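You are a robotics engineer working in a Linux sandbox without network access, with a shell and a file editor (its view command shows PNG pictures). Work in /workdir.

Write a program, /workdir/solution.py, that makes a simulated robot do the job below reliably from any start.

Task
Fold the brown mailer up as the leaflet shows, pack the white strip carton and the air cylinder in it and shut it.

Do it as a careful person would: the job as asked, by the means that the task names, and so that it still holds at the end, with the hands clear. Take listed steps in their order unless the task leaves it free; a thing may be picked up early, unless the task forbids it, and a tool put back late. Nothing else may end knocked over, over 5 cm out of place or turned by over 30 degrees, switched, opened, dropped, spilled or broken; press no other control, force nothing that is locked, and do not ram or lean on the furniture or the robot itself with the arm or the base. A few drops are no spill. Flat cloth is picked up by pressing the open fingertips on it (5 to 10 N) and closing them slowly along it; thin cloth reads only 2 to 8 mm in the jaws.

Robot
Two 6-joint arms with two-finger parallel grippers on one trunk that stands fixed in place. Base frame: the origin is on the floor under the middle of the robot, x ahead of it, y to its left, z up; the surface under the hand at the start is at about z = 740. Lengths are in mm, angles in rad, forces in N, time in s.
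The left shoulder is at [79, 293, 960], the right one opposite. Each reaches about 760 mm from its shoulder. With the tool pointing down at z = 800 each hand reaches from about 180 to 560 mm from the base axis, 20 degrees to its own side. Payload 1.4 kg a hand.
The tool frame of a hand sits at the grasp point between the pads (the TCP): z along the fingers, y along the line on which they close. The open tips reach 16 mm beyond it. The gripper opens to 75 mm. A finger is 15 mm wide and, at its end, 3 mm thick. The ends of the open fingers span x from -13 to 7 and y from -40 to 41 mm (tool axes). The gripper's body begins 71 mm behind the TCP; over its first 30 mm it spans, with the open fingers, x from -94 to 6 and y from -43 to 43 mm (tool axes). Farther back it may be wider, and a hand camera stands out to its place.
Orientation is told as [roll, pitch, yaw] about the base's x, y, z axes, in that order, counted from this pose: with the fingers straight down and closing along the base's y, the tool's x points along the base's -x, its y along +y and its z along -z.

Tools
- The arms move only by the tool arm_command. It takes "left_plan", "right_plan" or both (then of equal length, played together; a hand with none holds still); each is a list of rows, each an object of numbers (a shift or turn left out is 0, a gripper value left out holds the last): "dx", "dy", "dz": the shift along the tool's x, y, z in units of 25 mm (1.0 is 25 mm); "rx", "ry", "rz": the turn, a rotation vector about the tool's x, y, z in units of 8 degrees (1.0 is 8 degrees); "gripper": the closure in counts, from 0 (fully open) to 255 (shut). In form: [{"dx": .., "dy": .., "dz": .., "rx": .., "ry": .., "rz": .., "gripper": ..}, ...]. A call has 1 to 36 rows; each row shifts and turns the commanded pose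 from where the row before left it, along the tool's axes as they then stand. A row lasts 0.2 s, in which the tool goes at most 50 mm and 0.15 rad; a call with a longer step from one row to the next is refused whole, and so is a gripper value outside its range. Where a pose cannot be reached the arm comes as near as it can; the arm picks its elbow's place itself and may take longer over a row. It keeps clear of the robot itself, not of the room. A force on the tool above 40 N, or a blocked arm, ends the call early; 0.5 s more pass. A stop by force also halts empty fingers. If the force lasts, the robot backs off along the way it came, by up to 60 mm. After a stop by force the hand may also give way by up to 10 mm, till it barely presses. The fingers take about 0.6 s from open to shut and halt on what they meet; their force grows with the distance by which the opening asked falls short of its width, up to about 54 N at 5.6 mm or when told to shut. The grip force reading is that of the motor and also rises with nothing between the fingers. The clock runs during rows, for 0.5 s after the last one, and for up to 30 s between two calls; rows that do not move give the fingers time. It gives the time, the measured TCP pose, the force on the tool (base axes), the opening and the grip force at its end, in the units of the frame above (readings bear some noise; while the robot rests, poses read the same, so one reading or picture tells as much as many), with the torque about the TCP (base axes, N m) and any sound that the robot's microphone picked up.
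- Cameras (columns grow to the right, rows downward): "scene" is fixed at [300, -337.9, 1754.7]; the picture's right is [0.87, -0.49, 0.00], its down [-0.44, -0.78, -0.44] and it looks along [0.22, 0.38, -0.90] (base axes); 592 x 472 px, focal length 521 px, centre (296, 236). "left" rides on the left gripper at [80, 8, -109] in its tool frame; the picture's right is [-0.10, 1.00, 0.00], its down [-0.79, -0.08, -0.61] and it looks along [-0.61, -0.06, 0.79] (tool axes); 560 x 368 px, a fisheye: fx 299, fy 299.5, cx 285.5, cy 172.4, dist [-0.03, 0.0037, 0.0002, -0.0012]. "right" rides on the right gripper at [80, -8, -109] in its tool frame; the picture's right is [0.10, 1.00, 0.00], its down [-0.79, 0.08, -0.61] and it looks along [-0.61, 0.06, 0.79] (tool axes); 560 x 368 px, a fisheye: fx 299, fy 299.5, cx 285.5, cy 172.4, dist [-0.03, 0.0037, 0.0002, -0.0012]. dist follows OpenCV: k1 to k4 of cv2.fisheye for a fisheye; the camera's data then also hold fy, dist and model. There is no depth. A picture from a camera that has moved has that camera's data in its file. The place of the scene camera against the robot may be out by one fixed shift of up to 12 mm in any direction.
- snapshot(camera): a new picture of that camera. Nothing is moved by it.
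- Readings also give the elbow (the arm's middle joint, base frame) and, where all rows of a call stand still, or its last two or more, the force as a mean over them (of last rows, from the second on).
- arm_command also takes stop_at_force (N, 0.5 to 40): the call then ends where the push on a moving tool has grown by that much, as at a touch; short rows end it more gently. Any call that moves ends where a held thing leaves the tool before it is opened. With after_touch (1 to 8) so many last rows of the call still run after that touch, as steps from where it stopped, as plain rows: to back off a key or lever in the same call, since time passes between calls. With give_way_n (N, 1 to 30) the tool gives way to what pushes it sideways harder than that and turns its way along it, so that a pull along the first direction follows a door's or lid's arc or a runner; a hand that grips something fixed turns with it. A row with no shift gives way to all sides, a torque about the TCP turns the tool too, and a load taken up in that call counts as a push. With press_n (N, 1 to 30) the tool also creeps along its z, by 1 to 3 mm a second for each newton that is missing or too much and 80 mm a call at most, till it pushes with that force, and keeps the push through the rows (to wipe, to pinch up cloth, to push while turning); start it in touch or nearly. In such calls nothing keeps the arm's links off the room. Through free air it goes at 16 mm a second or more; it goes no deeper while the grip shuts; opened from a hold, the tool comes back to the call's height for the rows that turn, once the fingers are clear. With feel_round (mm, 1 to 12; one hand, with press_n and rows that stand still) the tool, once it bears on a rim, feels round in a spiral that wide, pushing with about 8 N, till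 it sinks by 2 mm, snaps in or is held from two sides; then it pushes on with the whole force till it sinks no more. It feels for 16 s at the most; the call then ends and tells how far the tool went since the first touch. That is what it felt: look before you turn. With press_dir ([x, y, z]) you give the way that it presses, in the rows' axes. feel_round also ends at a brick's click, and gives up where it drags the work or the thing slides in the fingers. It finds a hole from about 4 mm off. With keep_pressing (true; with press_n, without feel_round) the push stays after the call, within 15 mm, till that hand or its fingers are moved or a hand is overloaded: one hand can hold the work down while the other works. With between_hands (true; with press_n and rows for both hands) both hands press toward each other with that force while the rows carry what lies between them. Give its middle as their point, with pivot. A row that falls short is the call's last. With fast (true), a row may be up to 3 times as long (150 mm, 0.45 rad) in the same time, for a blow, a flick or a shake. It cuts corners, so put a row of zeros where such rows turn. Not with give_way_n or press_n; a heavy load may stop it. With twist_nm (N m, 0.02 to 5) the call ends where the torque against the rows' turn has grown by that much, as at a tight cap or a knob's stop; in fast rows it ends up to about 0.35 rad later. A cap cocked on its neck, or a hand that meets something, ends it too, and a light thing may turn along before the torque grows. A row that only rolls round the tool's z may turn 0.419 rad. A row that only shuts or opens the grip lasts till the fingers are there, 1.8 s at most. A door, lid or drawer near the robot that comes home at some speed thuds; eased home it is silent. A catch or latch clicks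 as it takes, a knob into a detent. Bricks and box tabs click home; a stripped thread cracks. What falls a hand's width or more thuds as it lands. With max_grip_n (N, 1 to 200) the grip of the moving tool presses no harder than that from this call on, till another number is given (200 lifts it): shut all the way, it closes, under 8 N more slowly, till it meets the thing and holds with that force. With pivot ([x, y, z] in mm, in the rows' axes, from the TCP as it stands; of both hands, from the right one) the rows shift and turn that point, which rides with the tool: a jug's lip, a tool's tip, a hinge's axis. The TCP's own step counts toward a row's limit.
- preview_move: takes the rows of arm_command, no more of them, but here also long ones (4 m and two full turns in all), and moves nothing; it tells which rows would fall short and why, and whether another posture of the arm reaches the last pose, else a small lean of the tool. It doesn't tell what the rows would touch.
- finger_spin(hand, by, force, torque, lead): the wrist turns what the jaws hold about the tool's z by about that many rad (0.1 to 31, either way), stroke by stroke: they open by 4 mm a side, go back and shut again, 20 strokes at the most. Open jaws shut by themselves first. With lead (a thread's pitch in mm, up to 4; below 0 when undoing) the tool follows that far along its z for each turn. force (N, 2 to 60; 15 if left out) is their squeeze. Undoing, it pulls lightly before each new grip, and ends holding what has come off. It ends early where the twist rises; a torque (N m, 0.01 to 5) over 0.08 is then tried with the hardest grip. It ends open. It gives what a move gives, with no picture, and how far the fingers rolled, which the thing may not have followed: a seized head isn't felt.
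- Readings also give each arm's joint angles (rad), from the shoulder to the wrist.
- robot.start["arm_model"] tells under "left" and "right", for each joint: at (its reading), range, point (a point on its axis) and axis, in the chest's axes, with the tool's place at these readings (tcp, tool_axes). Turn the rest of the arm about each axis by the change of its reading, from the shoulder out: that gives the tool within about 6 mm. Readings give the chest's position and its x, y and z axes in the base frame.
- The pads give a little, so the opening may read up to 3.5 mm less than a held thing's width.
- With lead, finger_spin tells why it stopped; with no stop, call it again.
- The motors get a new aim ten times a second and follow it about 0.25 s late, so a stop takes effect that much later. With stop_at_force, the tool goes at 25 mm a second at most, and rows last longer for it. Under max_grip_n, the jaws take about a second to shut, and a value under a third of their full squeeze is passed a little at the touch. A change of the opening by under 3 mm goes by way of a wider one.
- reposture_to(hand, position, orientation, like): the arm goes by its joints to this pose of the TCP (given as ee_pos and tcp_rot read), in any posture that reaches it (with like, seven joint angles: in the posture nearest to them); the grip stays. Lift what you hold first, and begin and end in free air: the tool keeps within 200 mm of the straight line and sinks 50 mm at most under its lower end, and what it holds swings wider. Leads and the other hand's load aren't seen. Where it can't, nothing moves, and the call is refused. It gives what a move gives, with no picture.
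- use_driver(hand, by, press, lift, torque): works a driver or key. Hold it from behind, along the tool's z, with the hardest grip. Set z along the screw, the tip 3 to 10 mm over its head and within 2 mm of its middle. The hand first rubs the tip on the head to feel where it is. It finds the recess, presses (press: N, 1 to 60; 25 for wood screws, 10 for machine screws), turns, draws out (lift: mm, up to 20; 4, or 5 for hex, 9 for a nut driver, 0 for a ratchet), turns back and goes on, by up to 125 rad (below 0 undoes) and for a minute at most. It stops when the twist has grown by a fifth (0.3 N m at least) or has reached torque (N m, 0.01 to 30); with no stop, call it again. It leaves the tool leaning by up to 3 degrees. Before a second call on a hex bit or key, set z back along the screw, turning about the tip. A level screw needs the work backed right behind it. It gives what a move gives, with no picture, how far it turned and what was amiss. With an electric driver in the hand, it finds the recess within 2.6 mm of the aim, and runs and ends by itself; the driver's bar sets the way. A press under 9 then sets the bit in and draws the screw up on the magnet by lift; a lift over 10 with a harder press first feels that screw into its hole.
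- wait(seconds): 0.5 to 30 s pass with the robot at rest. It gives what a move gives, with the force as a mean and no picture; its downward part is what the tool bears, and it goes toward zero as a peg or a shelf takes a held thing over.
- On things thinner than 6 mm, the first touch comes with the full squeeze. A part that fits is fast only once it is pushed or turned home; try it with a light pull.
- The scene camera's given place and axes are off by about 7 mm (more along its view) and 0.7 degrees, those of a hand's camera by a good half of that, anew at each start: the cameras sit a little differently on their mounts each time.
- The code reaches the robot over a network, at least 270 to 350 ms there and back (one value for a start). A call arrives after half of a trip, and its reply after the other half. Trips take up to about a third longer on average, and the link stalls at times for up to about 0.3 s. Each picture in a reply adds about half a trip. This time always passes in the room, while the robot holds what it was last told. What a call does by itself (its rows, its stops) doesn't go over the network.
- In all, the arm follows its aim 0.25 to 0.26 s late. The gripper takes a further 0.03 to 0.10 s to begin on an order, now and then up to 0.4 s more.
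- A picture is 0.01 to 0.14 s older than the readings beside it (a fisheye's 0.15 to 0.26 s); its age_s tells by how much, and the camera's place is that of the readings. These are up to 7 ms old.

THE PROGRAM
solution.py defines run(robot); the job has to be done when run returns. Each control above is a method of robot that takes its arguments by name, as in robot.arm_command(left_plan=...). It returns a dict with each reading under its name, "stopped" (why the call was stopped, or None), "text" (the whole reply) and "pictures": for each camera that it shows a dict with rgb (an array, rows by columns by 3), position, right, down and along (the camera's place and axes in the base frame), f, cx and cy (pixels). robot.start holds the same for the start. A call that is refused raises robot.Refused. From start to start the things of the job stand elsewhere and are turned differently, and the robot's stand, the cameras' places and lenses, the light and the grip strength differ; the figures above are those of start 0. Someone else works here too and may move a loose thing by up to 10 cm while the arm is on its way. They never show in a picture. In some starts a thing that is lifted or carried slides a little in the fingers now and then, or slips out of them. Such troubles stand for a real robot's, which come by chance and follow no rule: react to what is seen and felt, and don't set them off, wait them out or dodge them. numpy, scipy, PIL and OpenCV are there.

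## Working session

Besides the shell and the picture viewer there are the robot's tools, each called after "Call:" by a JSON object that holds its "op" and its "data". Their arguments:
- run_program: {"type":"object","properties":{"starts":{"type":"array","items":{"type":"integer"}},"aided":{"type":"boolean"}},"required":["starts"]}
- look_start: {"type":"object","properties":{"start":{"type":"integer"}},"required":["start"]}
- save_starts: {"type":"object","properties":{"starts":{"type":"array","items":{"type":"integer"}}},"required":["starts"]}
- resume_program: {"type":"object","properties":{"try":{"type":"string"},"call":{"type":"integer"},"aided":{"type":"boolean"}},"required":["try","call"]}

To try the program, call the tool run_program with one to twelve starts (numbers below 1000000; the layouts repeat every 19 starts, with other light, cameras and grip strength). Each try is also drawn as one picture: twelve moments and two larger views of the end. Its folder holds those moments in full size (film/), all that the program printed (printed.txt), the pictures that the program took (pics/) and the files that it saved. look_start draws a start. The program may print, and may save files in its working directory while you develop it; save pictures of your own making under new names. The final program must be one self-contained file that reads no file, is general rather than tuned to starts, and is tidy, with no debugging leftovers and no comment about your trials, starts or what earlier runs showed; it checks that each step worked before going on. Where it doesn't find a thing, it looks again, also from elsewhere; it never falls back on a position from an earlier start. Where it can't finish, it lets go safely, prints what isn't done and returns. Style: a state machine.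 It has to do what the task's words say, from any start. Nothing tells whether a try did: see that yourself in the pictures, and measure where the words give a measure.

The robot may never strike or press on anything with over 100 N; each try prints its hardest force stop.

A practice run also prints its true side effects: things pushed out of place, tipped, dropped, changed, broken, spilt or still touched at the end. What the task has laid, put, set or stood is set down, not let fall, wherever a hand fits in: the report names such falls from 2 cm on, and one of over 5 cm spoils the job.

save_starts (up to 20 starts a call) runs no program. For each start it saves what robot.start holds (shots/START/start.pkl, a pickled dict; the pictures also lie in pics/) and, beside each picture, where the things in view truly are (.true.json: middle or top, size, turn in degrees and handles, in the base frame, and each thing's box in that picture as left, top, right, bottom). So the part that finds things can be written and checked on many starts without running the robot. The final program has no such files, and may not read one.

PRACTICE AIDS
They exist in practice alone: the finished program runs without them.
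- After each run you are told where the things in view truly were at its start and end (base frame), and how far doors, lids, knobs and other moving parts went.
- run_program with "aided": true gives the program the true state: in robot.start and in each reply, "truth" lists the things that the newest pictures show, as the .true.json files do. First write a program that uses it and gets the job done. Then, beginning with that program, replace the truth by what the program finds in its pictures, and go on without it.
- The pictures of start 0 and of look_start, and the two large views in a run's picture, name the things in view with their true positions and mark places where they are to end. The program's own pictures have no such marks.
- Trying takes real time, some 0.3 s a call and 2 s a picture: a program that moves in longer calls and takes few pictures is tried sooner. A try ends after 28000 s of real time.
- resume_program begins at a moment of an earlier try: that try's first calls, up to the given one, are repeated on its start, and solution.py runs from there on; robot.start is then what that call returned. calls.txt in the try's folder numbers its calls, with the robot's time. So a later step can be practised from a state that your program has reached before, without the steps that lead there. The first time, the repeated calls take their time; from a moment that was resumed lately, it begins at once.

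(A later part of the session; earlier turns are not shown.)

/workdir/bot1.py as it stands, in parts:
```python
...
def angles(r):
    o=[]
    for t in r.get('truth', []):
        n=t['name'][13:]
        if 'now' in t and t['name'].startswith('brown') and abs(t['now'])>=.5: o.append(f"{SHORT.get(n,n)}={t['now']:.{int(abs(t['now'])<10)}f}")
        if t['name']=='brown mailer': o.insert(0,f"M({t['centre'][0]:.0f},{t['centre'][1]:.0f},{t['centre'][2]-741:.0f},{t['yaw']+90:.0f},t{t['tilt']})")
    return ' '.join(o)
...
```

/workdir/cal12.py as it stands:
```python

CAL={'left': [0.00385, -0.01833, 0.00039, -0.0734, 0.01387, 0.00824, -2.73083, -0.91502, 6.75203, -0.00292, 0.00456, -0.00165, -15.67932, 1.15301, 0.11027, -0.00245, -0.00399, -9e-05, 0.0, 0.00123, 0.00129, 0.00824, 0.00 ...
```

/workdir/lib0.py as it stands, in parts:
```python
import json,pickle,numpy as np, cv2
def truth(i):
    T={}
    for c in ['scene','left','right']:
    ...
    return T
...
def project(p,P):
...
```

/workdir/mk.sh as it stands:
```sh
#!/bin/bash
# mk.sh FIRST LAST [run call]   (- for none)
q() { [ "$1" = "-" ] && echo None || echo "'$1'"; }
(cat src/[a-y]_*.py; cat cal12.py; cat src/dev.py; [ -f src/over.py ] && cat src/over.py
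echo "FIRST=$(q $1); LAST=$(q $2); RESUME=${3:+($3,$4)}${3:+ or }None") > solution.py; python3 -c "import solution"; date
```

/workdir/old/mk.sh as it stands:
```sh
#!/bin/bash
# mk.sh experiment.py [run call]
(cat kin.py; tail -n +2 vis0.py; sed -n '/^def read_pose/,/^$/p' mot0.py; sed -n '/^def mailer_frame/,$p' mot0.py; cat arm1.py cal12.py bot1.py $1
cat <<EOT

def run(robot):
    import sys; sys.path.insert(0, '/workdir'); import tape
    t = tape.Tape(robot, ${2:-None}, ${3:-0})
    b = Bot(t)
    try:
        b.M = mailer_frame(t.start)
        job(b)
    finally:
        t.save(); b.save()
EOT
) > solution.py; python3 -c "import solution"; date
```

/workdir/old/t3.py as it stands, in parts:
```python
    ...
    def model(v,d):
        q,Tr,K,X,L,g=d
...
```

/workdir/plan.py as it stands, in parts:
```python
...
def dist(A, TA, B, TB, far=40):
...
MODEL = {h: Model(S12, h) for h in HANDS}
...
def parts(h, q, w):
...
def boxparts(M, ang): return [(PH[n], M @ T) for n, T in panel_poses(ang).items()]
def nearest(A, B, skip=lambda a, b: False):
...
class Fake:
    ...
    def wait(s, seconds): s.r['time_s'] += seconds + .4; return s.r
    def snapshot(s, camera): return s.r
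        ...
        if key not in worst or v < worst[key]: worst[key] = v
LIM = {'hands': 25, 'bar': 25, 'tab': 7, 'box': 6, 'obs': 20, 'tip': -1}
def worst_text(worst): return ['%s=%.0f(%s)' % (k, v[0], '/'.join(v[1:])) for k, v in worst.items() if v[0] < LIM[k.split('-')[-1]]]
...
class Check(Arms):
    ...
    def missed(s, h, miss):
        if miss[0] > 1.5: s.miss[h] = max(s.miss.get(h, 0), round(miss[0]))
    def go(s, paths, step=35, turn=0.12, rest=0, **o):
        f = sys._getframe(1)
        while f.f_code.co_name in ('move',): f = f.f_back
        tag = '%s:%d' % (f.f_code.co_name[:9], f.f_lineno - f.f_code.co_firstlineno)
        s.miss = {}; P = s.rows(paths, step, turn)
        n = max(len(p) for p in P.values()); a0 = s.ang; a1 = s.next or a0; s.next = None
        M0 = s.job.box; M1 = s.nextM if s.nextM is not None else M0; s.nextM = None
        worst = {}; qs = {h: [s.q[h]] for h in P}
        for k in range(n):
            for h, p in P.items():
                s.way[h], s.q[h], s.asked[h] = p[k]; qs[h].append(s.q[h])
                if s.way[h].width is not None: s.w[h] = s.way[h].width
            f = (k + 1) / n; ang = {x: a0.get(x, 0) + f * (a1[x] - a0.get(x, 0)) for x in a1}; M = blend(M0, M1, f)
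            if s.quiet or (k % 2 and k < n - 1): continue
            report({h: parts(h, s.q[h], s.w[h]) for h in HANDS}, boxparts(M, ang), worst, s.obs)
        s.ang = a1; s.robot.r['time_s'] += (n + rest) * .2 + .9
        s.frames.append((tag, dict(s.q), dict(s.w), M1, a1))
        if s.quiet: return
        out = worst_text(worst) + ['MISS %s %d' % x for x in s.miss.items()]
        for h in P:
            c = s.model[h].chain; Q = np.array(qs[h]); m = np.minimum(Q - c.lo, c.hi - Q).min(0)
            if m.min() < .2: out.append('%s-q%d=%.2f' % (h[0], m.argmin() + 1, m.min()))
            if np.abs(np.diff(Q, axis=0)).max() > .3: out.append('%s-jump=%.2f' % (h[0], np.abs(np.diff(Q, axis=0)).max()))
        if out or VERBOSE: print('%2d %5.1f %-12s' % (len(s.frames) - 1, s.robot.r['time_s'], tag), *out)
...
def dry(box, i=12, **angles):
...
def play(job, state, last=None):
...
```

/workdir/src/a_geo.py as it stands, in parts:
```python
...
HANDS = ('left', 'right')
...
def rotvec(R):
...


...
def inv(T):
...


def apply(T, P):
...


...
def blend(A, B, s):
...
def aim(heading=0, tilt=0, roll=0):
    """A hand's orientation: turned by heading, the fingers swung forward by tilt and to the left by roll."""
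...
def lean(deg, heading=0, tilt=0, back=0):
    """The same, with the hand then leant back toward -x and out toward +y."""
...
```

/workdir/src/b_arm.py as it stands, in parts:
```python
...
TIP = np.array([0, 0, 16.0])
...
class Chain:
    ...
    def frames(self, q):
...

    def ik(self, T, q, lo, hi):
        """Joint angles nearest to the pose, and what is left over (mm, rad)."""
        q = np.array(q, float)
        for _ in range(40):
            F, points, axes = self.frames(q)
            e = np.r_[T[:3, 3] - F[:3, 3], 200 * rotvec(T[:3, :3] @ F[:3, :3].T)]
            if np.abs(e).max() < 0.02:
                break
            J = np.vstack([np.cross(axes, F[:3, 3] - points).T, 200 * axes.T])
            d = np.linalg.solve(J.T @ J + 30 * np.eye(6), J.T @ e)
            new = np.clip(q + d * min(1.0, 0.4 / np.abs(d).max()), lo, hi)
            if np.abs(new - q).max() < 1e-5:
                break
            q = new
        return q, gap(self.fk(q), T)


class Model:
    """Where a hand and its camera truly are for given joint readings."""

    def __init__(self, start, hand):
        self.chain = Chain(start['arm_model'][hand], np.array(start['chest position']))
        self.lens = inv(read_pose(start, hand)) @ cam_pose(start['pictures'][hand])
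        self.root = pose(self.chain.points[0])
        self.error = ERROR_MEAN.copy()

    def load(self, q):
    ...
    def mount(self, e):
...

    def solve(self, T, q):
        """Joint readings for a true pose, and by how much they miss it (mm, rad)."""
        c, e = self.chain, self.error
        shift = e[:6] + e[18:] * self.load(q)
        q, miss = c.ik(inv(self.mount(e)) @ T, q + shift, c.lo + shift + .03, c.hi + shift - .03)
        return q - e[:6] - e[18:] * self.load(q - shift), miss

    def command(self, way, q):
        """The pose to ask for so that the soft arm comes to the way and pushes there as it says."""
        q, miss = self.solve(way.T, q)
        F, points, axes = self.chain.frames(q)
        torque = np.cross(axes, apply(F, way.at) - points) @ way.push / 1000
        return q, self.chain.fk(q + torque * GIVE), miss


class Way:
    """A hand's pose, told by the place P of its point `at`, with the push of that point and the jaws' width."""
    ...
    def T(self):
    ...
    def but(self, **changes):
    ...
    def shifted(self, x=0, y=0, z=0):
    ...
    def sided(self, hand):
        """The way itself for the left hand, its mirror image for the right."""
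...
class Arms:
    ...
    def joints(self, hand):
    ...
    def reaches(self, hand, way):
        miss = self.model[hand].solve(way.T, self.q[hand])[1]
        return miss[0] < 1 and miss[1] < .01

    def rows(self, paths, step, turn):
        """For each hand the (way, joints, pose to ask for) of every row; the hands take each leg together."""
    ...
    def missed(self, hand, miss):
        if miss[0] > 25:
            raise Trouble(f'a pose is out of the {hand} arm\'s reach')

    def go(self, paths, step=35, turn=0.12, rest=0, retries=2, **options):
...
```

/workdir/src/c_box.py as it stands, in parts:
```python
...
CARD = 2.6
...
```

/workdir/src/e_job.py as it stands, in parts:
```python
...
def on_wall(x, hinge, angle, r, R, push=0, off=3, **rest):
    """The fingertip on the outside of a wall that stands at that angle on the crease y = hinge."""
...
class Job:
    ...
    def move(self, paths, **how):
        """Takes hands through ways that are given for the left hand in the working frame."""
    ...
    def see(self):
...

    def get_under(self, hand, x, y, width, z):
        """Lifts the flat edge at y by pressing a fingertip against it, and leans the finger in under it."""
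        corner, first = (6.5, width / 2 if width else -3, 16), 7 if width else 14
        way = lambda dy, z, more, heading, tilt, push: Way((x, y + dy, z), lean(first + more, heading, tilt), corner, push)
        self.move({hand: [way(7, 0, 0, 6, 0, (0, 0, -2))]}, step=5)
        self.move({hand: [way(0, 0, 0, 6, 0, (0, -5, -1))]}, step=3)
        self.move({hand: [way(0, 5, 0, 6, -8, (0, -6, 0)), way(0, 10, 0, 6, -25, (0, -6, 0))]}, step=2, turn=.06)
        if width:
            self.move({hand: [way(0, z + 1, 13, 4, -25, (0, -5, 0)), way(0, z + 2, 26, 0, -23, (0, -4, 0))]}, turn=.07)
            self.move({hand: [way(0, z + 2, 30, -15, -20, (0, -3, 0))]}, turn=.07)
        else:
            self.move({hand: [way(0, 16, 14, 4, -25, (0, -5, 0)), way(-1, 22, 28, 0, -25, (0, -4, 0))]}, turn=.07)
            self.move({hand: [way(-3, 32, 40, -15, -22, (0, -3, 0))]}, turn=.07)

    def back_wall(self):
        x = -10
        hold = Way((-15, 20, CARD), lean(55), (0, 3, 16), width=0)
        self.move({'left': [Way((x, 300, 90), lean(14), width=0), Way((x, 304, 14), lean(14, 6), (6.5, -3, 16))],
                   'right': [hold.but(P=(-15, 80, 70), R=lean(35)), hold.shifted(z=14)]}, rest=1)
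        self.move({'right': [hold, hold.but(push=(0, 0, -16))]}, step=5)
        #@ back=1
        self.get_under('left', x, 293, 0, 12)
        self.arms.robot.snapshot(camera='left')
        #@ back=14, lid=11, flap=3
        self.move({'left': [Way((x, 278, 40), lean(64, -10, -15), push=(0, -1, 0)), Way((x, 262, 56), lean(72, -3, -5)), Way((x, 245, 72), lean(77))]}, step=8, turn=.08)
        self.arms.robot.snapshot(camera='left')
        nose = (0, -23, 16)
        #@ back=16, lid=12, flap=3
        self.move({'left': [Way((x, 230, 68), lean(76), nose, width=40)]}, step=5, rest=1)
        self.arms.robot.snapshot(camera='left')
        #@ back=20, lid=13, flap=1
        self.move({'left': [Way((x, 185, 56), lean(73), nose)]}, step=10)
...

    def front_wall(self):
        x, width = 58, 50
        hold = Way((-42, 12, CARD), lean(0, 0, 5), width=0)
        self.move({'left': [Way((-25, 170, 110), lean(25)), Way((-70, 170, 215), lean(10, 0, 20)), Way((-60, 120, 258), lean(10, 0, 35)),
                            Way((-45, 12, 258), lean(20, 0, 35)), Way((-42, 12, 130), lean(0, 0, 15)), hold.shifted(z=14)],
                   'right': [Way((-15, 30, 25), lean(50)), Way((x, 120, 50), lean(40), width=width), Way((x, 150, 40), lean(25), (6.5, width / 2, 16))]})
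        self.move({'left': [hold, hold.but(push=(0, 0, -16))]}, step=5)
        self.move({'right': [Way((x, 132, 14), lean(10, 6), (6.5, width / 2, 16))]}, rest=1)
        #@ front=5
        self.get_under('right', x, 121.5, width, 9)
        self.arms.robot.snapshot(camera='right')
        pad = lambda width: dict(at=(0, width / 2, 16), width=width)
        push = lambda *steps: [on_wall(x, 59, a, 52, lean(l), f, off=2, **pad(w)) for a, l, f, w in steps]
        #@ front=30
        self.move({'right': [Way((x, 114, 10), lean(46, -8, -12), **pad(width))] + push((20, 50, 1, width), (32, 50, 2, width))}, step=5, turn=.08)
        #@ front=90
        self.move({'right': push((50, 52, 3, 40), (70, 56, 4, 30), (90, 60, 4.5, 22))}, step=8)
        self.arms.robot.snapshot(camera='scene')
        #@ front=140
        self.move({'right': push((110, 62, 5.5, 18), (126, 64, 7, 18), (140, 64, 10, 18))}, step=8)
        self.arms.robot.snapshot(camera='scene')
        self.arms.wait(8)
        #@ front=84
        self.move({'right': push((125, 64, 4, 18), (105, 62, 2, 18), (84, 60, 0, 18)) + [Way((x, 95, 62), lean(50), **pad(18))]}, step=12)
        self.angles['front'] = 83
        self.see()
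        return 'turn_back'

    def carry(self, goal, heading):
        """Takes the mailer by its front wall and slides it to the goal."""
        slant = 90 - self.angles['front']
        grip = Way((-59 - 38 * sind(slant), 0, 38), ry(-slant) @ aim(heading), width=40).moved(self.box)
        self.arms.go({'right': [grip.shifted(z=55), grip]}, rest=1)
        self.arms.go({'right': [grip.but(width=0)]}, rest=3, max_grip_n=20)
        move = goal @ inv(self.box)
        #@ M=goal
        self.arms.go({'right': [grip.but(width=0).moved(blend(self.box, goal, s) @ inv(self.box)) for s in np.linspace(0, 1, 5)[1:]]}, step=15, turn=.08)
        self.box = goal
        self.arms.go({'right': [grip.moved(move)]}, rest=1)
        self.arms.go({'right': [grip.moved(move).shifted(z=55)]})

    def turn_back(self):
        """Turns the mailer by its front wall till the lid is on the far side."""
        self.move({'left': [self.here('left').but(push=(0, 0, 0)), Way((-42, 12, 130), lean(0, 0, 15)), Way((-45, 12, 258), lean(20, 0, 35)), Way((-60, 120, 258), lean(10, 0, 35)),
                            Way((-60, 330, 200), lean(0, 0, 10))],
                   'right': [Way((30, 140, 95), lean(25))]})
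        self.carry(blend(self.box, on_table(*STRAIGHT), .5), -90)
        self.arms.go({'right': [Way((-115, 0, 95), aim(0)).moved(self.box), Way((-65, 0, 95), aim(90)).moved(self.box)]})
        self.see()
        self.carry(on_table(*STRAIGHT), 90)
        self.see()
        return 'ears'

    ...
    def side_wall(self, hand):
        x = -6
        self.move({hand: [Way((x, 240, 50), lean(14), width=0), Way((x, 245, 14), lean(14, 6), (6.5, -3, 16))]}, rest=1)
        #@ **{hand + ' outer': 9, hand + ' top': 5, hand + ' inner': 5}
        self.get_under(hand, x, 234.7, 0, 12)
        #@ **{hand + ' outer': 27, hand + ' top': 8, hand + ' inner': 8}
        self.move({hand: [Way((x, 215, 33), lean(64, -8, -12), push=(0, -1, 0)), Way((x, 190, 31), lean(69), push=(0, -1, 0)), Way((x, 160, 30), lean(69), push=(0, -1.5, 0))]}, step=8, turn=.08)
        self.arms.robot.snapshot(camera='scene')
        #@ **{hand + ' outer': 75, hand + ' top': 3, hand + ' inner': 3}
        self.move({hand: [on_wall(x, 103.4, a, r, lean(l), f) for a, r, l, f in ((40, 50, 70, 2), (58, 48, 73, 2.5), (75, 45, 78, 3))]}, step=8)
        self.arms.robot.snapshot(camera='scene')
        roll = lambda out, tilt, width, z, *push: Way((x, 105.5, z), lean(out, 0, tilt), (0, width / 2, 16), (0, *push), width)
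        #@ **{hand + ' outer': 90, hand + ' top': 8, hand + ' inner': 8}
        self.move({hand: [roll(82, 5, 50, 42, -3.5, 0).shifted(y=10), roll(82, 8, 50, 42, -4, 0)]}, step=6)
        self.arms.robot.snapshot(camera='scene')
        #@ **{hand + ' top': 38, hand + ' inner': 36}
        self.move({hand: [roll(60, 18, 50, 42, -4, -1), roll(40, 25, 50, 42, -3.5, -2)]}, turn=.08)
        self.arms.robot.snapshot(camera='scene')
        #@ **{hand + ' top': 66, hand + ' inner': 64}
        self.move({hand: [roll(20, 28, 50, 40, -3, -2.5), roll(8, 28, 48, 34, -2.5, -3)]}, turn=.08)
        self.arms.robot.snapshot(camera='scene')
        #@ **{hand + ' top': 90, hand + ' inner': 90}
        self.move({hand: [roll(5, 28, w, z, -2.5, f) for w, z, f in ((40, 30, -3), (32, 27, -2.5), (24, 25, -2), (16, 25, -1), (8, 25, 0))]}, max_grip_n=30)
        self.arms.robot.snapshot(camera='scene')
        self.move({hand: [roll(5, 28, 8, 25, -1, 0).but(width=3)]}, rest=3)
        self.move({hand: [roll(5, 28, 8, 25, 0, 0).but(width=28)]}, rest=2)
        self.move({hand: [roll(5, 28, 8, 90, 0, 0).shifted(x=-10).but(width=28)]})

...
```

```bash
cd /workdir; python3 - <<'E'
s=open('src/b_arm.py').read()
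a=s.index("    def ik(self"); b=s.index("class Model")
s=s[:a]+'''    def ik(self, T, at, q, lo, hi):
        """Joint angles for a pose, and what is left over (mm, rad). At a joint's end the point `at` counts most."""
        q, goal = np.clip(q, lo, hi), apply(T, at)
        for _ in range(40):
            F, points, axes = self.frames(q)
            P = apply(F, at)
            e = np.r_[goal - P, 40 * rotvec(T[:3, :3] @ F[:3, :3].T)]
            J = np.vstack([np.cross(axes, P - points).T, 40 * axes.T])
            for _ in range(3):
                d = np.linalg.solve(J.T @ J + 10 * np.eye(6), J.T @ e)
                stuck = (q <= lo) & (d < 0) | (q >= hi) & (d > 0)
                if not stuck.any():
                    break
                J[:, stuck] = 0
            if np.abs(d).max() < 5e-5:
                break
            q = np.clip(q + d * min(1.0, 0.3 / np.abs(d).max()), lo, hi)
        return q, (np.linalg.norm(e[:3]), np.linalg.norm(e[3:]) / 40)


'''+s[b:]
s=s.replace('''    def solve(self, T, q):
        """Joint readings for a true pose, and by how much they miss it (mm, rad)."""''','''    def solve(self, way, q):
        """Joint readings that truly bring the hand to the way, and by how much they miss it (mm, rad)."""''')
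s=s.replace("c.ik(inv(self.mount(e)) @ T, q + shift,","c.ik(inv(self.mount(e)) @ way.T, way.at, q + shift,")
s=s.replace("self.solve(way.T, q)","self.solve(way, q)").replace("solve(way.T, self.q[hand])","solve(way, self.q[hand])")
s=s.replace("if miss[0] > 25:","if miss[0] > 15 or miss[1] > .5:")
open('src/b_arm.py','w').write(s)
s=open('plan.py').read()
s=s.replace("if miss[0] > 1.5: s.miss[h] = max(s.miss.get(h, 0), round(miss[0]))","if miss[0] > 1.5 or miss[1] > .02: s.miss[h] = max(s.miss.get(h, (0, 0)), (round(miss[0]), round(math.degrees(miss[1]))))").replace("'MISS %s %d' % x","'MISS %s %s' % x")
open('plan.py','w').write(s)
E
cat > p1.py <<'E'
from plan import *
from cal12 import CAL
j=dry((336,-74,95))
for h in HANDS: j.arms.model[h].error=np.array(CAL[h])
play(j,'back_wall')
E
time python3 p1.py | grep -E "MISS|jump|==|Tr|rror" | cut -c1-20,60-; ./mk.sh - pack 22 18
```

```text
== back_wall 0
== front_wall 45
21  60.0 get_under:6-q4=0.03
22  62.5 get_under:8-q4=0.03
== turn_back 83
== ears 114
47 144.2 back_ear:3 
58 188.5 back_ear:3 
== side_walls 203
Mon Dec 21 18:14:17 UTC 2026
real	0m17.117s
user	0m17.204s
sys	0m0.100s
```

Call:
{"op": "resume_program", "data": {"try": "022_start12", "call": 18, "aided": true}}

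```text
start 12: the program ran to its end; ended at 106 s after 37 calls; force stops 0; side effects: spares box is still touched; picture: runs/029_start12/film.png
truly, at the start (base frame, mm): brown mailer middle [295.0, -13.0, 741.0], turned -88.0 degrees; white strip carton middle [498.0, -335.0, 750.0], turned -36.0 degrees; brown mailer inside top [299.0, -12.0, 743.0], turned -88.0 degrees; air cylinder middle [407.0, 323.0, 749.0], turned 85.0 degrees; green plug gauge middle [432.0, -528.0, 782.0], turned -90.0 degrees; red plug gauge middle [432.0, -458.0, 782.0], turned -90.0 degrees; yellow oil bottle middle [462.0, -602.0, 790.0], turned -90.0 degrees; brown mailer left outer wall middle [290.0, 122.0, 741.0], turned to -0.0 degrees (shut 90.0, open 0.0); brown mailer left wall top middle [289.0, 157.0, 741.0], turned to 0.0 degrees (shut 90.0, open 0.0); brown mailer left back ear middle [380.0, 116.0, 741.0], turned to 0.0 degrees (shut 90.0, open 0.0); brown mailer left inner wall middle [288.0, 191.0, 741.0], turned to 0.0 degrees (shut 90.0, open 0.0); brown mailer left front ear middle [202.0, 111.0, 741.0], turned to -0.0 degrees (shut 90.0, open 0.0); brown mailer back wall middle [385.0, -10.0, 741.0], turned to -0.0 degrees (shut 90.0, open 0.0); brown mailer left lid wing middle [471.0, 108.0, 741.0], turned to 0.0 degrees (shut 90.0, open 0.0); brown mailer front wall middle [204.0, -15.0, 741.0], turned to 0.0 degrees (shut 90.0, open 0.0); brown mailer lid middle [474.0, -7.0, 741.0], turned to -0.0 degrees (shut 90.0, open 0.0)
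truly, at the end (base frame, mm): brown mailer middle [336.0, -73.0, 741.0], turned 7.0 degrees; white strip carton middle [498.0, -335.0, 750.0], turned -36.0 degrees; brown mailer inside top [336.0, -69.0, 743.0], turned 7.0 degrees; air cylinder middle [407.0, 323.0, 749.0], turned 85.0 degrees; brown mailer back wall middle [329.0, -9.0, 773.0], turned to 81.1 degrees (shut 90.0, open 0.0); brown mailer left outer wall middle [202.0, -88.0, 742.0], turned to 0.0 degrees (shut 90.0, open 0.0); brown mailer front wall middle [347.0, -163.0, 742.0], turned to 0.1 degrees (shut 90.0, open 0.0); brown mailer left back ear middle [204.0, -23.0, 771.0], turned to -1.5 degrees (shut 90.0, open 0.0); brown mailer right front ear middle [472.0, -147.0, 742.0], turned to 0.2 degrees (shut 90.0, open 0.0); brown mailer lid middle [328.0, 0.0, 861.0], turned to 4.0 degrees (shut 90.0, open 0.0); brown mailer left wall top middle [168.0, -92.0, 742.0], turned to 0.1 degrees (shut 90.0, open 0.0); brown mailer left front ear middle [221.0, -176.0, 742.0], turned to 0.1 degrees (shut 90.0, open 0.0); brown mailer left lid wing middle [213.0, -13.0, 862.0], turned to 0.0 degrees (shut 90.0, open 0.0); brown mailer right outer wall middle [471.0, -58.0, 742.0], turned to 0.1 degrees (shut 90.0, open 0.0); brown mailer left inner wall middle [134.0, -96.0, 742.0], turned to 0.0 degrees (shut 90.0, open 0.0); brown mailer right wall top middle [505.0, -54.0, 742.0], turned to -0.0 degrees (shut 90.0, open 0.0)
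truly, parts that move: brown mailer left outer wall turns from 90 (shut) to 0 (open) degrees: -0 at the start, -0 to 0.8 on the way, 0 at the end; brown mailer left wall top turns from 90 (shut) to 0 (open) degrees: 0 at the start, 0 to 0.1 on the way, 0.1 at the end; brown mailer left back ear turns from 90 (shut) to 0 (open) degrees: 0 at the start, -14.5 to 0.1 on the way, -1.5 at the end; brown mailer left inner wall turns from 90 (shut) to 0 (open) degrees: 0 at the start, 0 to 0 on the way, 0 at the end; brown mailer left front ear turns from 90 (shut) to 0 (open) degrees: -0 at the start, -0 to 0.1 on the way, 0.1 at the end; brown mailer back wall turns from 90 (shut) to 0 (open) degrees: -0 at the start, -0 to 141.9 on the way, 81.1 at the end; brown mailer left lid wing turns from 90 (shut) to 0 (open) degrees: 0 at the start, 0 to 0 on the way, 0 at the end; brown mailer front wall turns from 90 (shut) to 0 (open) degrees: 0 at the start, 0 to 0.4 on the way, 0.1 at the end
 B=3 lid=3
26 get_under:12 l(290,10,32)d(3,-1,-4)F(4,-3,-1)w0 B=4 flap=0 lid=4
27 back_wall:8 #1 left
28 back_wall:10 l(245,10,72)d(2,-1,-4)F(3,-2,-3)w0 M(335,-72,95.6) B=12 flap=4 Lo=1 lid=11
29 back_wall:11 #2 left
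30 back_wall:14 l(230,10,68)d(2,-1,-2)F(2,0,-1)w40 B=14 lid=10
31 back_wall:15 #3 left
32 back_wall:17 l(185,10,56)d(0,-1,-0)F(2,0,0)w40 M(336,-75,95.2) B=16 flap=3 lid=15
33 back_wall:18 #4 left
34 back_wall:20 l(150,10,30)d(3,0,-1)F(3,-0,-0)w0 B=18 lid=16
35 back_wall:21 #5 scene
36 back_wall:23 l(102,10,31)d(7,0,-1)F(6,-1,1)w0 B=31 flap=1 lid=10
37 back_wall:24 #6 left
38 back_wall:27 l(88,10,45)d(1,0,6)F(5,0,-2)w0 B=57 lid=5
39 back_wall:29 l(53,10,53)d(-12,2,9)F(3,1,0)w0 B=103
40 back_wall:31 l(21,10,37)d(-16,3,4)F(7,0,8)w0 B=141 LBe=-12 RBe=-12
41 back_wall:32 #7 scene LBe=-13 RBe=-13
42 back_wall:33 B=142 LBe=-14 lid=4 RBe=-14
43 back_wall:35 l(90,10,55)d(-2,-1,-3)F(-1,-2,-1)w0 B=83 LBe=-2 RBe=-2
44 true_see:1 #8 scene
   see M(336,-75,95.2) B=83 flap=1 LBe=-2 lid=4 RBe=-2
== 44 front_wall t=81
45 front_wal:3 l(12,42,17)d(-1,0,4)F(-2,-2,0)w0 r(-150,-58,40)d(0,1,-4)F(-0,2,-1)w50
46 front_wal:6 l(12,42,3)d(2,-2,-1)F(-2,-0,17)w0
47 front_wal:7 r(-132,-58,14)d(-0,1,2)F(0,3,1)w50
48 get_under:4 r(-129,-58,0)d(-0,-4,-1)F(-1,5,3)w50
49 get_under:5 r(-122,-58,0)d(3,-3,-0)F(-4,-5,-0)w51 M(336,-75,95.3) B=82
50 get_under:6 r(-122,-58,10)d(34,-5,5)F(0,0,1)w50 M(336,-73,96.6) B=81 RBe=-2
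51 get_under:8 r(-122,-58,11)d(21,0,3)F(-0,-0,1)w50
52 get_under:9 r(-122,-58,11)d(16,-0,2)F(-1,-8,-3)w50
53 front_wal:10 #9 right RBe=-2
54 front_wal:14 r(-104,-58,27)d(6,2,4)F(-0,-2,-1)w50
55 front_wal:16 r(-61,-58,53)d(-5,3,11)F(2,3,0)w30 right hand out of reach, approached as far as the arm can: row 4 (row 4: the arm would meet the other arm; short by 4.0 mm and 0.017 rad)
t):
  File "solution.py", line 773, in run
    state = getattr(job, state)()
  File "solution.py", line 565, in front_wall
    self.move({'right': push((50, 52, 3, 40), (70, 56, 4, 30), (90, 60, 4.5, 22))}, step=8)
    ~~~~~~~~~^^^^^^^^^^^^^^^^^^^^^^^^^^^^^^^^^^^^^^^^^^^^^^^^^^^^^^^^^^^^^^^^^^^^^^^^^^^^^^
  File "solution.py", line 449, in move
    self.arms.go({h: [w.sided(h).moved(self.frame) for w in ways] for h, ways in paths.items()}, **how)
    ~~~~~~~~~~~~^^^^^^^^^^^^^^^^^^^^^^^^^^^^^^^^^^^^^^^^^^^^^^^^^^^^^^^^^^^^^^^^^^^^^^^^^^^^^^^^^^^^^^^
  File "solution.py", line 354, in go
    raise Trouble(f'a move was cut short ({why})')
<run_path>.Trouble: a move was cut short (out of reach)
```

```bash
cd /workdir; cat > src/over.py <<'E'
def probe(self):
    a = self.arms; rng = np.random.default_rng(1); out = []
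    for k, RL in enumerate((aim(0), aim(-60, 0, -15))):
        a.go({'left': [Way((350, 10, 860), RL, width=0)], 'right': [Way((330, -260, 880), aim(0), width=0)]}, rest=2)
        for i in range(45):
            R = Way((0, 0, 0), lean(rng.uniform(0, 70), rng.uniform(-70, 70), rng.uniform(-10, 30))).sided('right').R
            P = np.array([rng.uniform(270, 440), rng.uniform(-10, 30), rng.uniform(850, 960)])
            A, B = Way(P + (0, -170, 0), R).T, Way(P, R).T
            Ts = [A] + [blend(A, B, s) for s in np.linspace(0, 1, 35)[1:]]; last = a.asked['right']; rows = []
            for T in Ts:
                D = inv(last) @ T; last = T
                rows.append(dict(zip(('dx', 'dy', 'dz', 'rx', 'ry', 'rz'), np.r_[D[:3, 3] / 25, rotvec(D[:3, :3]) / math.radians(8)].tolist())))
            r = a.robot.robot.preview_move(right_plan=rows)
            out.append((a.joints('left'), a.joints('right'), Ts, r['text']))
            if i < 2 and not k: print(r['text'][:500])
    pickle.dump(out, open('probe.pkl', 'wb'))
Job.probe = probe
E
./mk.sh probe - 22 18
```

```text
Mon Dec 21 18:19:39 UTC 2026
```

Call:
{"op": "resume_program", "data": {"try": "022_start12", "call": 18, "aided": true}}

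```text
start 12: the program ran to its end; ended at 69 s after 93 calls; force stops 0; side effects: none; picture: runs/030_start12/film.png
truly, at the start (base frame, mm): brown mailer middle [295.0, -13.0, 741.0], turned -88.0 degrees; white strip carton middle [498.0, -335.0, 750.0], turned -36.0 degrees; brown mailer inside top [299.0, -12.0, 743.0], turned -88.0 degrees; air cylinder middle [407.0, 323.0, 749.0], turned 85.0 degrees; green plug gauge middle [432.0, -528.0, 782.0], turned -90.0 degrees; red plug gauge middle [432.0, -458.0, 782.0], turned -90.0 degrees; yellow oil bottle middle [462.0, -602.0, 790.0], turned -90.0 degrees; brown mailer left outer wall middle [290.0, 122.0, 741.0], turned to -0.0 degrees (shut 90.0, open 0.0); brown mailer left wall top middle [289.0, 157.0, 741.0], turned to 0.0 degrees (shut 90.0, open 0.0); brown mailer left back ear middle [380.0, 116.0, 741.0], turned to 0.0 degrees (shut 90.0, open 0.0); brown mailer left inner wall middle [288.0, 191.0, 741.0], turned to 0.0 degrees (shut 90.0, open 0.0); brown mailer left front ear middle [202.0, 111.0, 741.0], turned to -0.0 degrees (shut 90.0, open 0.0); brown mailer back wall middle [385.0, -10.0, 741.0], turned to -0.0 degrees (shut 90.0, open 0.0); brown mailer left lid wing middle [471.0, 108.0, 741.0], turned to 0.0 degrees (shut 90.0, open 0.0); brown mailer front wall middle [204.0, -15.0, 741.0], turned to 0.0 degrees (shut 90.0, open 0.0); brown mailer lid middle [474.0, -7.0, 741.0], turned to -0.0 degrees (shut 90.0, open 0.0)
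truly, at the end (base frame, mm): brown mailer middle [334.0, -70.0, 742.0], turned 6.0 degrees; white strip carton middle [498.0, -335.0, 750.0], turned -36.0 degrees; brown mailer inside top [334.0, -66.0, 743.0], turned 6.0 degrees; air cylinder middle [407.0, 323.0, 749.0], turned 85.0 degrees; brown mailer back wall middle [325.0, 20.0, 741.0], turned to 0.0 degrees (shut 90.0, open 0.0); brown mailer right back ear middle [451.0, 31.0, 742.0], turned to 0.1 degrees (shut 90.0, open 0.0); brown mailer lid middle [316.0, 108.0, 742.0], turned to 0.0 degrees (shut 90.0, open 0.0); brown mailer front wall middle [344.0, -160.0, 742.0], turned to -0.0 degrees (shut 90.0, open 0.0); brown mailer right lid wing middle [431.0, 121.0, 742.0], turned to 0.1 degrees (shut 90.0, open 0.0); brown mailer right outer wall middle [469.0, -57.0, 742.0], turned to 0.0 degrees (shut 90.0, open 0.0); brown mailer left back ear middle [200.0, 5.0, 742.0], turned to 0.1 degrees (shut 90.0, open 0.0); brown mailer left front ear middle [218.0, -172.0, 742.0], turned to 0.1 degrees (shut 90.0, open 0.0); brown mailer right wall top middle [503.0, -53.0, 742.0], turned to 0.2 degrees (shut 90.0, open 0.0); brown mailer left lid wing middle [201.0, 97.0, 742.0], turned to 0.0 degrees (shut 90.0, open 0.0); brown mailer left outer wall middle [200.0, -84.0, 741.0], turned to -0.0 degrees (shut 90.0, open 0.0); brown mailer tuck flap middle [307.0, 193.0, 742.0], turned to -0.0 degrees (shut 90.0, open 0.0)
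truly, parts that move: brown mailer left outer wall turns from 90 (shut) to 0 (open) degrees: -0 at the start, -0 to -0 on the way, -0 at the end; brown mailer left wall top turns from 90 (shut) to 0 (open) degrees: 0 at the start, 0 to 0 on the way, 0 at the end; brown mailer left back ear turns from 90 (shut) to 0 (open) degrees: 0 at the start, 0 to 0.1 on the way, 0.1 at the end; brown mailer left inner wall turns from 90 (shut) to 0 (open) degrees: 0 at the start, 0 to 0 on the way, 0 at the end; brown mailer left front ear turns from 90 (shut) to 0 (open) degrees: -0 at the start, -0 to 0.1 on the way, 0.1 at the end; brown mailer back wall turns from 90 (shut) to 0 (open) degrees: -0 at the start, -0 to -0 on the way, 0 at the end; brown mailer left lid wing turns from 90 (shut) to 0 (open) degrees: 0 at the start, 0 to 0 on the way, 0 at the end; brown mailer front wall turns from 90 (shut) to 0 (open) degrees: 0 at the start, 0 to 0 on the way, -0 at the end
19 true_see:1 #0 scene M(334,-70,95.8 t0 z1)
   see M(334,-70,95.8)
== 19 probe t=33
20 probe:3 l(78,-24,120)d(3,2,3)F(2,1,-0)w0 r(-188,23,140)d(3,-1,-1)F(0,-2,1)w0 M(334,-70,95.9 t0 z1)
every row is in reach
every row is in reach
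21 probe:3 l(78,-24,120)d(0,-0,1)F(2,2,-0)w0 r(-188,23,140)d(3,-1,-2)F(0,-1,-0)w0
```

```bash
cd /workdir; cat > p3.py <<'E'
from plan import *
D=pickle.load(open('runs/030_start12/probe.pkl','rb'))
print([d[3][:300] for d in D if 'every row is' not in d[3]][:2])
m=MODEL['right']
res=[]
for ql,qr,Ts,txt in D:
    L=parts('left',ql,0); q=qr; ds=[]
    bad=re.search(r'row (\d+)[^;]*other arm',txt); first=re.search(r'[Rr]ows? (\d+)',txt)
    k=int(first[1])-1 if first else len(Ts)-1
    for T in Ts[:k+1:4]+[Ts[k]]: q,miss=m.chain.ik(T,TIP,q,m.chain.lo,m.chain.hi)
    A=parts('right',q,0)
    pairs=sorted((round(float(dist(a,Ta,b,Tb,far=80)),0),a.name,b.name) for a,Ta in L for b,Tb in A)
    res.append(('STOP' if 'other arm' in txt else 'ok' if not first else 'other',pairs[0],pairs[1]))
for r in sorted(res,key=lambda r:(r[0],r[1][1:],r[1][0])):
    if r[0]=='STOP' or (r[0]=='ok' and r[1][0]<25): print(r[0],'%d %s/%s'%r[1],end=' | ')
E
python3 p3.py
```

```text
['right hand would fall short: row 32, 33, 34, 35 (row 32: the arm would meet the other arm; short by 8.0 mm and 0.0 rad; no clear posture reaches the last pose from here; it does with the tool turned by [0.262, 0.017, 0.017] rad about the base axes)', 'right hand would fall short: row 32, 33, 34, 35 (row 32: the arm would meet the other arm; short by 3.0 mm and 0.0 rad; no clear posture reaches the last pose from here; it does with the tool turned by [0.244, -0.07, 0.052] rad about the base axes)']
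STOP -13 body/body | STOP -13 body/body | STOP -10 body/body | STOP -9 body/body | STOP -8 body/body | STOP -6 body/body | STOP -3 body/body | STOP -2 body/body | STOP -13 body/finger+ | STOP -13 body/finger+ | STOP -12 body/finger+ | STOP -12 body/finger+ | STOP -12 body/finger+ | STOP -7 body/finger+ | STOP -6 body/finger+ | STOP -6 body/finger+ | STOP -6 body/finger+ | STOP -5 body/finger+ | STOP -4 body/finger+ | STOP 1 body/finger+ | STOP -13 body/finger- | STOP -13 body/tip+ | STOP -8 body/tip+ | STOP -3 body/tip- | STOP -11 cam/cam | STOP -18 motor/body | STOP -14 motor/body | STOP 3 motor/body | STOP 6 motor/body | STOP -16 motor/tip+ | STOP 3 wrist/body | STOP -1 wrist/yawmotor | STOP -1 wrist/yawmotor | STOP 0 wrist/yawmotor | STOP 6 wrist/yawmotor | STOP -15 yawmotor/body | STOP -13 yawmotor/body | STOP -11 yawmotor/body | STOP -10 yawmotor/body | STOP -7 yawmotor/body | STOP -6 yawmotor/body | STOP -4 yawmotor/body | STOP -3 yawmotor/body | STOP -2 yawmotor/body | STOP 0 yawmotor/body | STOP 1 yawmotor/body | STOP 4 yawmotor/body | STOP -4 yawmotor/finger- | STOP -8 yawmotor/yawmotor | STOP -5 yawmotor/yawmotor | STOP -4 yawmotor/yawmotor | STOP -4 yawmotor/yawmotor | STOP -3 yawmotor/yawmotor | STOP -1 yawmotor/yawmotor | STOP 4 yawmotor/yawmotor | ok -12 body/body | ok -11 body/body | ok -6 body/body | ok -1 body/body | ok 1 body/body | ok 2 body/body | ok 2 body/body | ok 4 body/body | ok 7 body/body | ok 8 body/body | ok 17 body/body | ok 18 body/body | ok -13 body/finger+ | ok -7 body/finger+ | ok -3 body/finger+ | ok 6 body/finger+ | ok 6 body/finger+ | ok 9 body/finger+ | ok -13 body/finger- | ok 10 body/finger- | ok 11 body/finger- | ok 15 body/finger- | ok -13 body/tip+ | ok -13 body/tip+ | ok -12 body/tip+ | ok 6 body/tip+ | ok 6 body/tip+ | ok -12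 body/tip- | ok 2 body/tip- | ok 15 cam/tip+ | ok 6 finger-/body | ok -1 fore/yawmotor | ok 7 tip-/tip+ | 
```

```bash
cd /workdir; rm src/over.py; python3 - <<'E'
s=open('plan.py').read()
s=s.replace("boxparts(M, ang), worst, s.obs)\n","""boxparts(M, ang), worst, s.obs)
            C = {h: parts(h, s.model[h].chain.ik(s.asked[h], TIP, s.q[h], -9, 9)[0], s.w[h]) for h in HANDS}
            worst['cmd'] = min(worst.get('cmd', (99,)), nearest(C['left'], C['right']))
""").replace("'tip': -1}","'tip': -5, 'cmd': 12}")
open('plan.py','w').write(s)
s=open('src/e_job.py').read()
a=s.index("    def get_under"); b=s.index("    def back_wall")
s=s[:a]+'''    def get_under(self, hand, x, y):
        """Lifts the flat edge at y by pressing a fingertip against it, and leans the finger in under it."""
        way = lambda dy, z, out, heading, tilt, *push: Way((x, y + dy, z), lean(out, heading, tilt), (6.5, -3, 16), (0, *push), 0)
        self.move({hand: [way(11, 14, 14, 6, 0, 0, 0)]}, rest=1)
        self.move({hand: [way(7, 0, 14, 6, 0, 0, -2)]}, step=5)
        self.move({hand: [way(0, 0, 14, 6, 0, -5, -1)]}, step=3)
        self.move({hand: [way(0, 5, 14, 6, -8, -6, 0), way(0, 10, 14, 6, -25, -6, 0)]}, step=2, turn=.06)
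        self.move({hand: [way(0, 16, 28, 4, -25, -5, 0), way(-1, 22, 42, 0, -25, -4, 0)]}, turn=.07)
        self.move({hand: [way(-3, 32, 54, -15, -22, -3, 0)]}, turn=.07)

'''+s[b:]
s=s.replace("self.get_under('left', x, 293, 0, 12)","self.get_under('left', x, 293)").replace("self.get_under(hand, x, 234.7, 0, 12)","self.get_under(hand, x, 234.7)")
s=s.replace("[Way((x, 300, 90), lean(14), width=0), Way((x, 304, 14), lean(14, 6), (6.5, -3, 16))]","[Way((x, 300, 90), lean(14), width=0), Way((x, 304, 30), lean(14, 6))]")
s=s.replace("        self.move({hand: [Way((x, 240, 50), lean(14), width=0), Way((x, 245, 14), lean(14, 6), (6.5, -3, 16))]}, rest=1)\n","        self.move({hand: [Way((x, 240, 50), lean(14), width=0)]})\n")
s=s.replace("        self.arms.robot.snapshot(camera='left')\n","")
a=s.index("    def front_wall"); b=s.index("    def carry")
s=s[:a]+'''    def front_wall(self):
        x = -32
        hold = Way((45, 10, CARD), lean(0, 0, 3), width=0)
        self.move({'left': [Way((-25, 170, 110), lean(25)), Way((-40, 170, 215), lean(10, 0, 20)), Way((-20, 120, 258), lean(10, 0, 35)),
                            Way((10, 10, 258), lean(20, 0, 35)), Way((35, 5, 130), lean(0, 0, 15)), hold.shifted(z=14)],
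                   'right': [Way((-15, 30, 25), lean(50)), Way((x, 120, 50), lean(40)), Way((x, 150, 40), lean(25))]})
        self.move({'left': [hold, hold.but(push=(0, 0, -16))]}, step=5)
        #@ front=30
        self.get_under('right', x, 121.5)
        self.arms.robot.snapshot(camera='right')
        push = lambda *steps: [on_wall(x, 59, a, r, lean(l, 0, t), f) for a, r, l, t, f in steps]
        #@ front=90
        self.move({'right': [Way((x, 106, 33), lean(58, -8, -12), push=(0, -2, 0))] + push((48, 52, 60, 0, 3), (70, 52, 60, 8, 4), (90, 52, 58, 12, 5))}, step=8, turn=.08)
        self.arms.robot.snapshot(camera='scene')
        #@ front=140
        self.move({'right': push((110, 52, 56, 15, 5.5), (126, 52, 52, 15, 7), (140, 52, 48, 15, 10))}, step=8)
        self.arms.robot.snapshot(camera='scene')
        self.arms.wait(8)
        #@ front=84
        self.move({'right': push((125, 52, 50, 15, 4), (105, 52, 52, 12, 2), (84, 52, 50, 8, 0)) + [Way((x, 95, 62), lean(45))]}, step=12)
        self.angles['front'] = 83
        self.see()
        return 'turn_back'

'''+s[b:]
s=s.replace("Way((-42, 12, 130), lean(0, 0, 15)), Way((-45, 12, 258), lean(20, 0, 35)), Way((-60, 120, 258), lean(10, 0, 35)),","Way((35, 5, 130), lean(0, 0, 15)), Way((10, 10, 258), lean(20, 0, 35)), Way((-20, 120, 258), lean(10, 0, 35)),")
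s=s.replace("'right': [Way((30, 140, 95), lean(25))]}","'right': [Way((-10, 140, 95), lean(25))]}")
open('src/e_job.py','w').write(s)
E
cat > p1.py <<'E'
from plan import *
j=dry((336,-70,92))
play(j,'back_wall')
E
time python3 p1.py | grep -vE "^.{22}([lr]-(box|q.|jump)=[0-9.]+(\([^)]*\))? ?)*$"
```

```text
== back_wall 0
 9  23.0 back_wall:12 l-box=-5(finger-/flap) r-box=6(body/front)
== front_wall 46
25  68.8 front_wal:12 r-bar=25(cam/bar)
26  71.1 front_wal:15 hands=20(body/finger+) l-box=6(finger-/front) r-bar=16(cam/bar)
27  82.2 front_wal:19 hands=24(body/finger+) r-bar=17(cam/bar)
== turn_back 82
== ears 114
== side_walls 203
69 219.4 side_wall:6  l-box=-1(finger-/left inner)
74 231.3 side_wall:22 l-box=-6(finger-/left inner)
75 233.0 side_wall:24 l-box=-7(finger-/left inner)
88 260.5 side_wall:6  r-box=-1(finger+/right inner)
93 272.4 side_wall:22 r-box=-6(finger+/right inner)
94 274.1 side_wall:24 r-box=-7(finger+/right inner)
real	0m33.690s
user	0m33.373s
sys	0m0.130s
```

```bash
cd /workdir; sed -i 's/(110, 52, 56, 15, 5.5), (126, 52, 52, 15, 7), (140, 52, 48, 15, 10)/(110, 52, 56, 12, 5.5), (126, 52, 53, 12, 7), (140, 52, 50, 12, 10)/; s/(125, 52, 50, 15, 4), (105, 52, 52, 12, 2)/(125, 52, 52, 12, 4), (105, 52, 52, 10, 2)/' src/e_job.py; ./mk.sh - pack 22 18
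```

```text
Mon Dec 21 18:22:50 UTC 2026
```

Call:
{"op": "resume_program", "data": {"try": "022_start12", "call": 18, "aided": true}}

```text
start 12: the program ran to its end; ended at 135 s after 42 calls; force stops 0; side effects: none; picture: runs/031_start12/film.png
truly, at the start (base frame, mm): brown mailer middle [295.0, -13.0, 741.0], turned -88.0 degrees; white strip carton middle [498.0, -335.0, 750.0], turned -36.0 degrees; brown mailer inside top [299.0, -12.0, 743.0], turned -88.0 degrees; air cylinder middle [407.0, 323.0, 749.0], turned 85.0 degrees; green plug gauge middle [432.0, -528.0, 782.0], turned -90.0 degrees; red plug gauge middle [432.0, -458.0, 782.0], turned -90.0 degrees; yellow oil bottle middle [462.0, -602.0, 790.0], turned -90.0 degrees; brown mailer left outer wall middle [290.0, 122.0, 741.0], turned to -0.0 degrees (shut 90.0, open 0.0); brown mailer left wall top middle [289.0, 157.0, 741.0], turned to 0.0 degrees (shut 90.0, open 0.0); brown mailer left back ear middle [380.0, 116.0, 741.0], turned to 0.0 degrees (shut 90.0, open 0.0); brown mailer left inner wall middle [288.0, 191.0, 741.0], turned to 0.0 degrees (shut 90.0, open 0.0); brown mailer left front ear middle [202.0, 111.0, 741.0], turned to -0.0 degrees (shut 90.0, open 0.0); brown mailer back wall middle [385.0, -10.0, 741.0], turned to -0.0 degrees (shut 90.0, open 0.0); brown mailer left lid wing middle [471.0, 108.0, 741.0], turned to 0.0 degrees (shut 90.0, open 0.0); brown mailer front wall middle [204.0, -15.0, 741.0], turned to 0.0 degrees (shut 90.0, open 0.0); brown mailer lid middle [474.0, -7.0, 741.0], turned to -0.0 degrees (shut 90.0, open 0.0)
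truly, at the end (base frame, mm): brown mailer middle [336.0, -74.0, 741.0], turned 5.0 degrees; white strip carton middle [499.0, -335.0, 750.0], turned -36.0 degrees; brown mailer inside top [335.0, -70.0, 743.0], turned 5.0 degrees; air cylinder middle [407.0, 322.0, 749.0], turned 85.0 degrees; brown mailer front wall middle [344.0, -163.0, 742.0], turned to 1.0 degrees (shut 90.0, open 0.0); brown mailer left front ear middle [218.0, -173.0, 742.0], turned to 0.0 degrees (shut 90.0, open 0.0); brown mailer right front ear middle [469.0, -151.0, 742.0], turned to 0.2 degrees (shut 90.0, open 0.0); brown mailer back wall middle [330.0, -11.0, 773.0], turned to 82.4 degrees (shut 90.0, open 0.0); brown mailer left outer wall middle [201.0, -85.0, 742.0], turned to 0.0 degrees (shut 90.0, open 0.0); brown mailer lid middle [330.0, -2.0, 861.0], turned to 3.0 degrees (shut 90.0, open 0.0); brown mailer right outer wall middle [470.0, -62.0, 742.0], turned to 0.1 degrees (shut 90.0, open 0.0); brown mailer left wall top middle [167.0, -88.0, 742.0], turned to 0.1 degrees (shut 90.0, open 0.0); brown mailer left back ear middle [205.0, -21.0, 771.0], turned to -1.7 degrees (shut 90.0, open 0.0); brown mailer left lid wing middle [215.0, -12.0, 862.0], turned to 0.0 degrees (shut 90.0, open 0.0); brown mailer right back ear middle [456.0, 1.0, 771.0], turned to -1.7 degrees (shut 90.0, open 0.0); brown mailer right wall top middle [505.0, -59.0, 742.0], turned to -0.0 degrees (shut 90.0, open 0.0)
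truly, parts that move: brown mailer left outer wall turns from 90 (shut) to 0 (open) degrees: -0 at the start, -0 to 0.8 on the way, 0 at the end; brown mailer left wall top turns from 90 (shut) to 0 (open) degrees: 0 at the start, 0 to 0.1 on the way, 0.1 at the end; brown mailer left back ear turns from 90 (shut) to 0 (open) degrees: 0 at the start, -14.8 to 0.1 on the way, -1.7 at the end; brown mailer left inner wall turns from 90 (shut) to 0 (open) degrees: 0 at the start, 0 to 0 on the way, 0 at the end; brown mailer left front ear turns from 90 (shut) to 0 (open) degrees: -0 at the start, -0 to 0.1 on the way, 0 at the end; brown mailer back wall turns from 90 (shut) to 0 (open) degrees: -0 at the start, -0 to 142 on the way, 82.4 at the end; brown mailer left lid wing turns from 90 (shut) to 0 (open) degrees: 0 at the start, 0 to 0 on the way, 0 at the end; brown mailer front wall turns from 90 (shut) to 0 (open) degrees: 0 at the start, 0 to 1 on the way, 1 at the end
2,-0,1)w0 B=18 lid=16
32 back_wall:17 #1 scene
33 back_wall:19 l(102,10,31)d(7,-1,-1)F(7,1,1)w0 B=31 flap=1 lid=10
34 back_wall:22 l(88,10,45)d(-1,-0,8)F(5,-1,-4)w0 B=61 lid=5
35 back_wall:24 l(53,10,53)d(-12,1,8)F(3,-0,-1)w0 B=104 lid=4
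36 back_wall:26 l(21,10,37)d(-15,1,3)F(9,4,6)w0 B=141 LBe=-12 RBe=-12
37 back_wall:27 #2 scene LBe=-13 RBe=-13
38 back_wall:28 M(336,-74,95.2) B=142 LBe=-15 RBe=-15
39 back_wall:30 l(90,10,55)d(-1,0,-2)F(0,-0,1)w0 B=83 LBe=-2 lid=3 RBe=-2
40 true_see:1 #3 scene
   see M(336,-74,95.2) B=83 flap=1 LBe=-2 lid=3 RBe=-2
== 40 front_wall t=80
41 front_wal:3 l(10,-45,17)d(1,2,2)F(6,6,1)w0 r(-150,32,40)d(1,1,-1)F(0,-0,-0)w0 M(336,-74,95.1) B=82
42 front_wal:6 l(10,-45,3)d(1,0,-2)F(-1,-1,17)w0
43 get_under:3 r(-132,32,14)d(1,-0,2)F(-0,0,0)w0
44 get_under:4 r(-128,32,0)d(-2,-3,1)F(-1,-1,2)w0
45 get_under:5 r(-121,32,0)d(3,-3,1)F(-7,0,1)w0
46 get_under:6 r(-122,32,10)d(22,-4,5)F(-2,2,-0)w0 M(336,-74,94.8) F=1
47 get_under:7 r(-121,32,22)d(16,-2,7)F(1,-0,0)w0
48 get_under:8 r(-118,32,32)d(10,0,2)F(0,-1,-1)w0 M(336,-74,95.0)
49 front_wal:9 #4 right
50 front_wal:12 r(-62,32,53)d(11,8,7)F(-1,-3,-3)w0
51 front_wal:13 #5 scene
52 front_wal:15 r(-21,32,37)d(2,10,-9)F(0,-1,0)w0
53 front_wal:16 #6 scene
54 front_wal:17
55 front_wal:19 r(-95,32,62)d(3,1,1)F(4,5,2)w0
56 true_see:1 #7 scene
   see M(336,-74,95.0) B=82 flap=1 F=1 LBe=-2 lid=3 RBe=-2
== 56 turn_back t=119
57 turn_back:2 l(330,60,200)d(-3,-2,-1)F(-0,-3,2)w0 r(-140,10,95)d(2,1,-3)F(-0,-0,-1)w0 flap=1
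58 carry:4 r(-97,-0,38)d(0,-8,39)F(-1,2,7)w40 RBe=-2
59 carry:5 r(-97,-0,38)d(1,-8,39)F(0,2,8)w0
60 carry:8 r(-30,51,38)d(-55,-35,33)F(0,4,11)w0 LBe=-2 right hand out of reach, approached as far as the arm can: row 4 (row 4: joint 5 at its end (1 is at the shoulder); short by 10.0 mm and 0.105 rad)
60, in run
    state = getattr(job, state)()
  File "solution.py", line 582, in turn_back
    self.carry(blend(self.box, on_table(*STRAIGHT), .5), -90)
    ~~~~~~~~~~^^^^^^^^^^^^^^^^^^^^^^^^^^^^^^^^^^^^^^^^^^^^^^^
  File "solution.py", line 572, in carry
    self.arms.go({'right': [grip.but(width=0).moved(blend(self.box, goal, s) @ inv(self.box)) for s in np.linspace(0, 1, 5)[1:]]}, step=15, turn=.08)
    ~~~~~~~~~~~~^^^^^^^^^^^^^^^^^^^^^^^^^^^^^^^^^^^^^^^^^^^^^^^^^^^^^^^^^^^^^^^^^^^^^^^^^^^^^^^^^^^^^^^^^^^^^^^^^^^^^^^^^^^^^^^^^^^^^^^^^^^^^^^^^^^^^
  File "solution.py", line 354, in go
    raise Trouble(f'a move was cut short ({why})')
<run_path>.Trouble: a move was cut short (out of reach)
```

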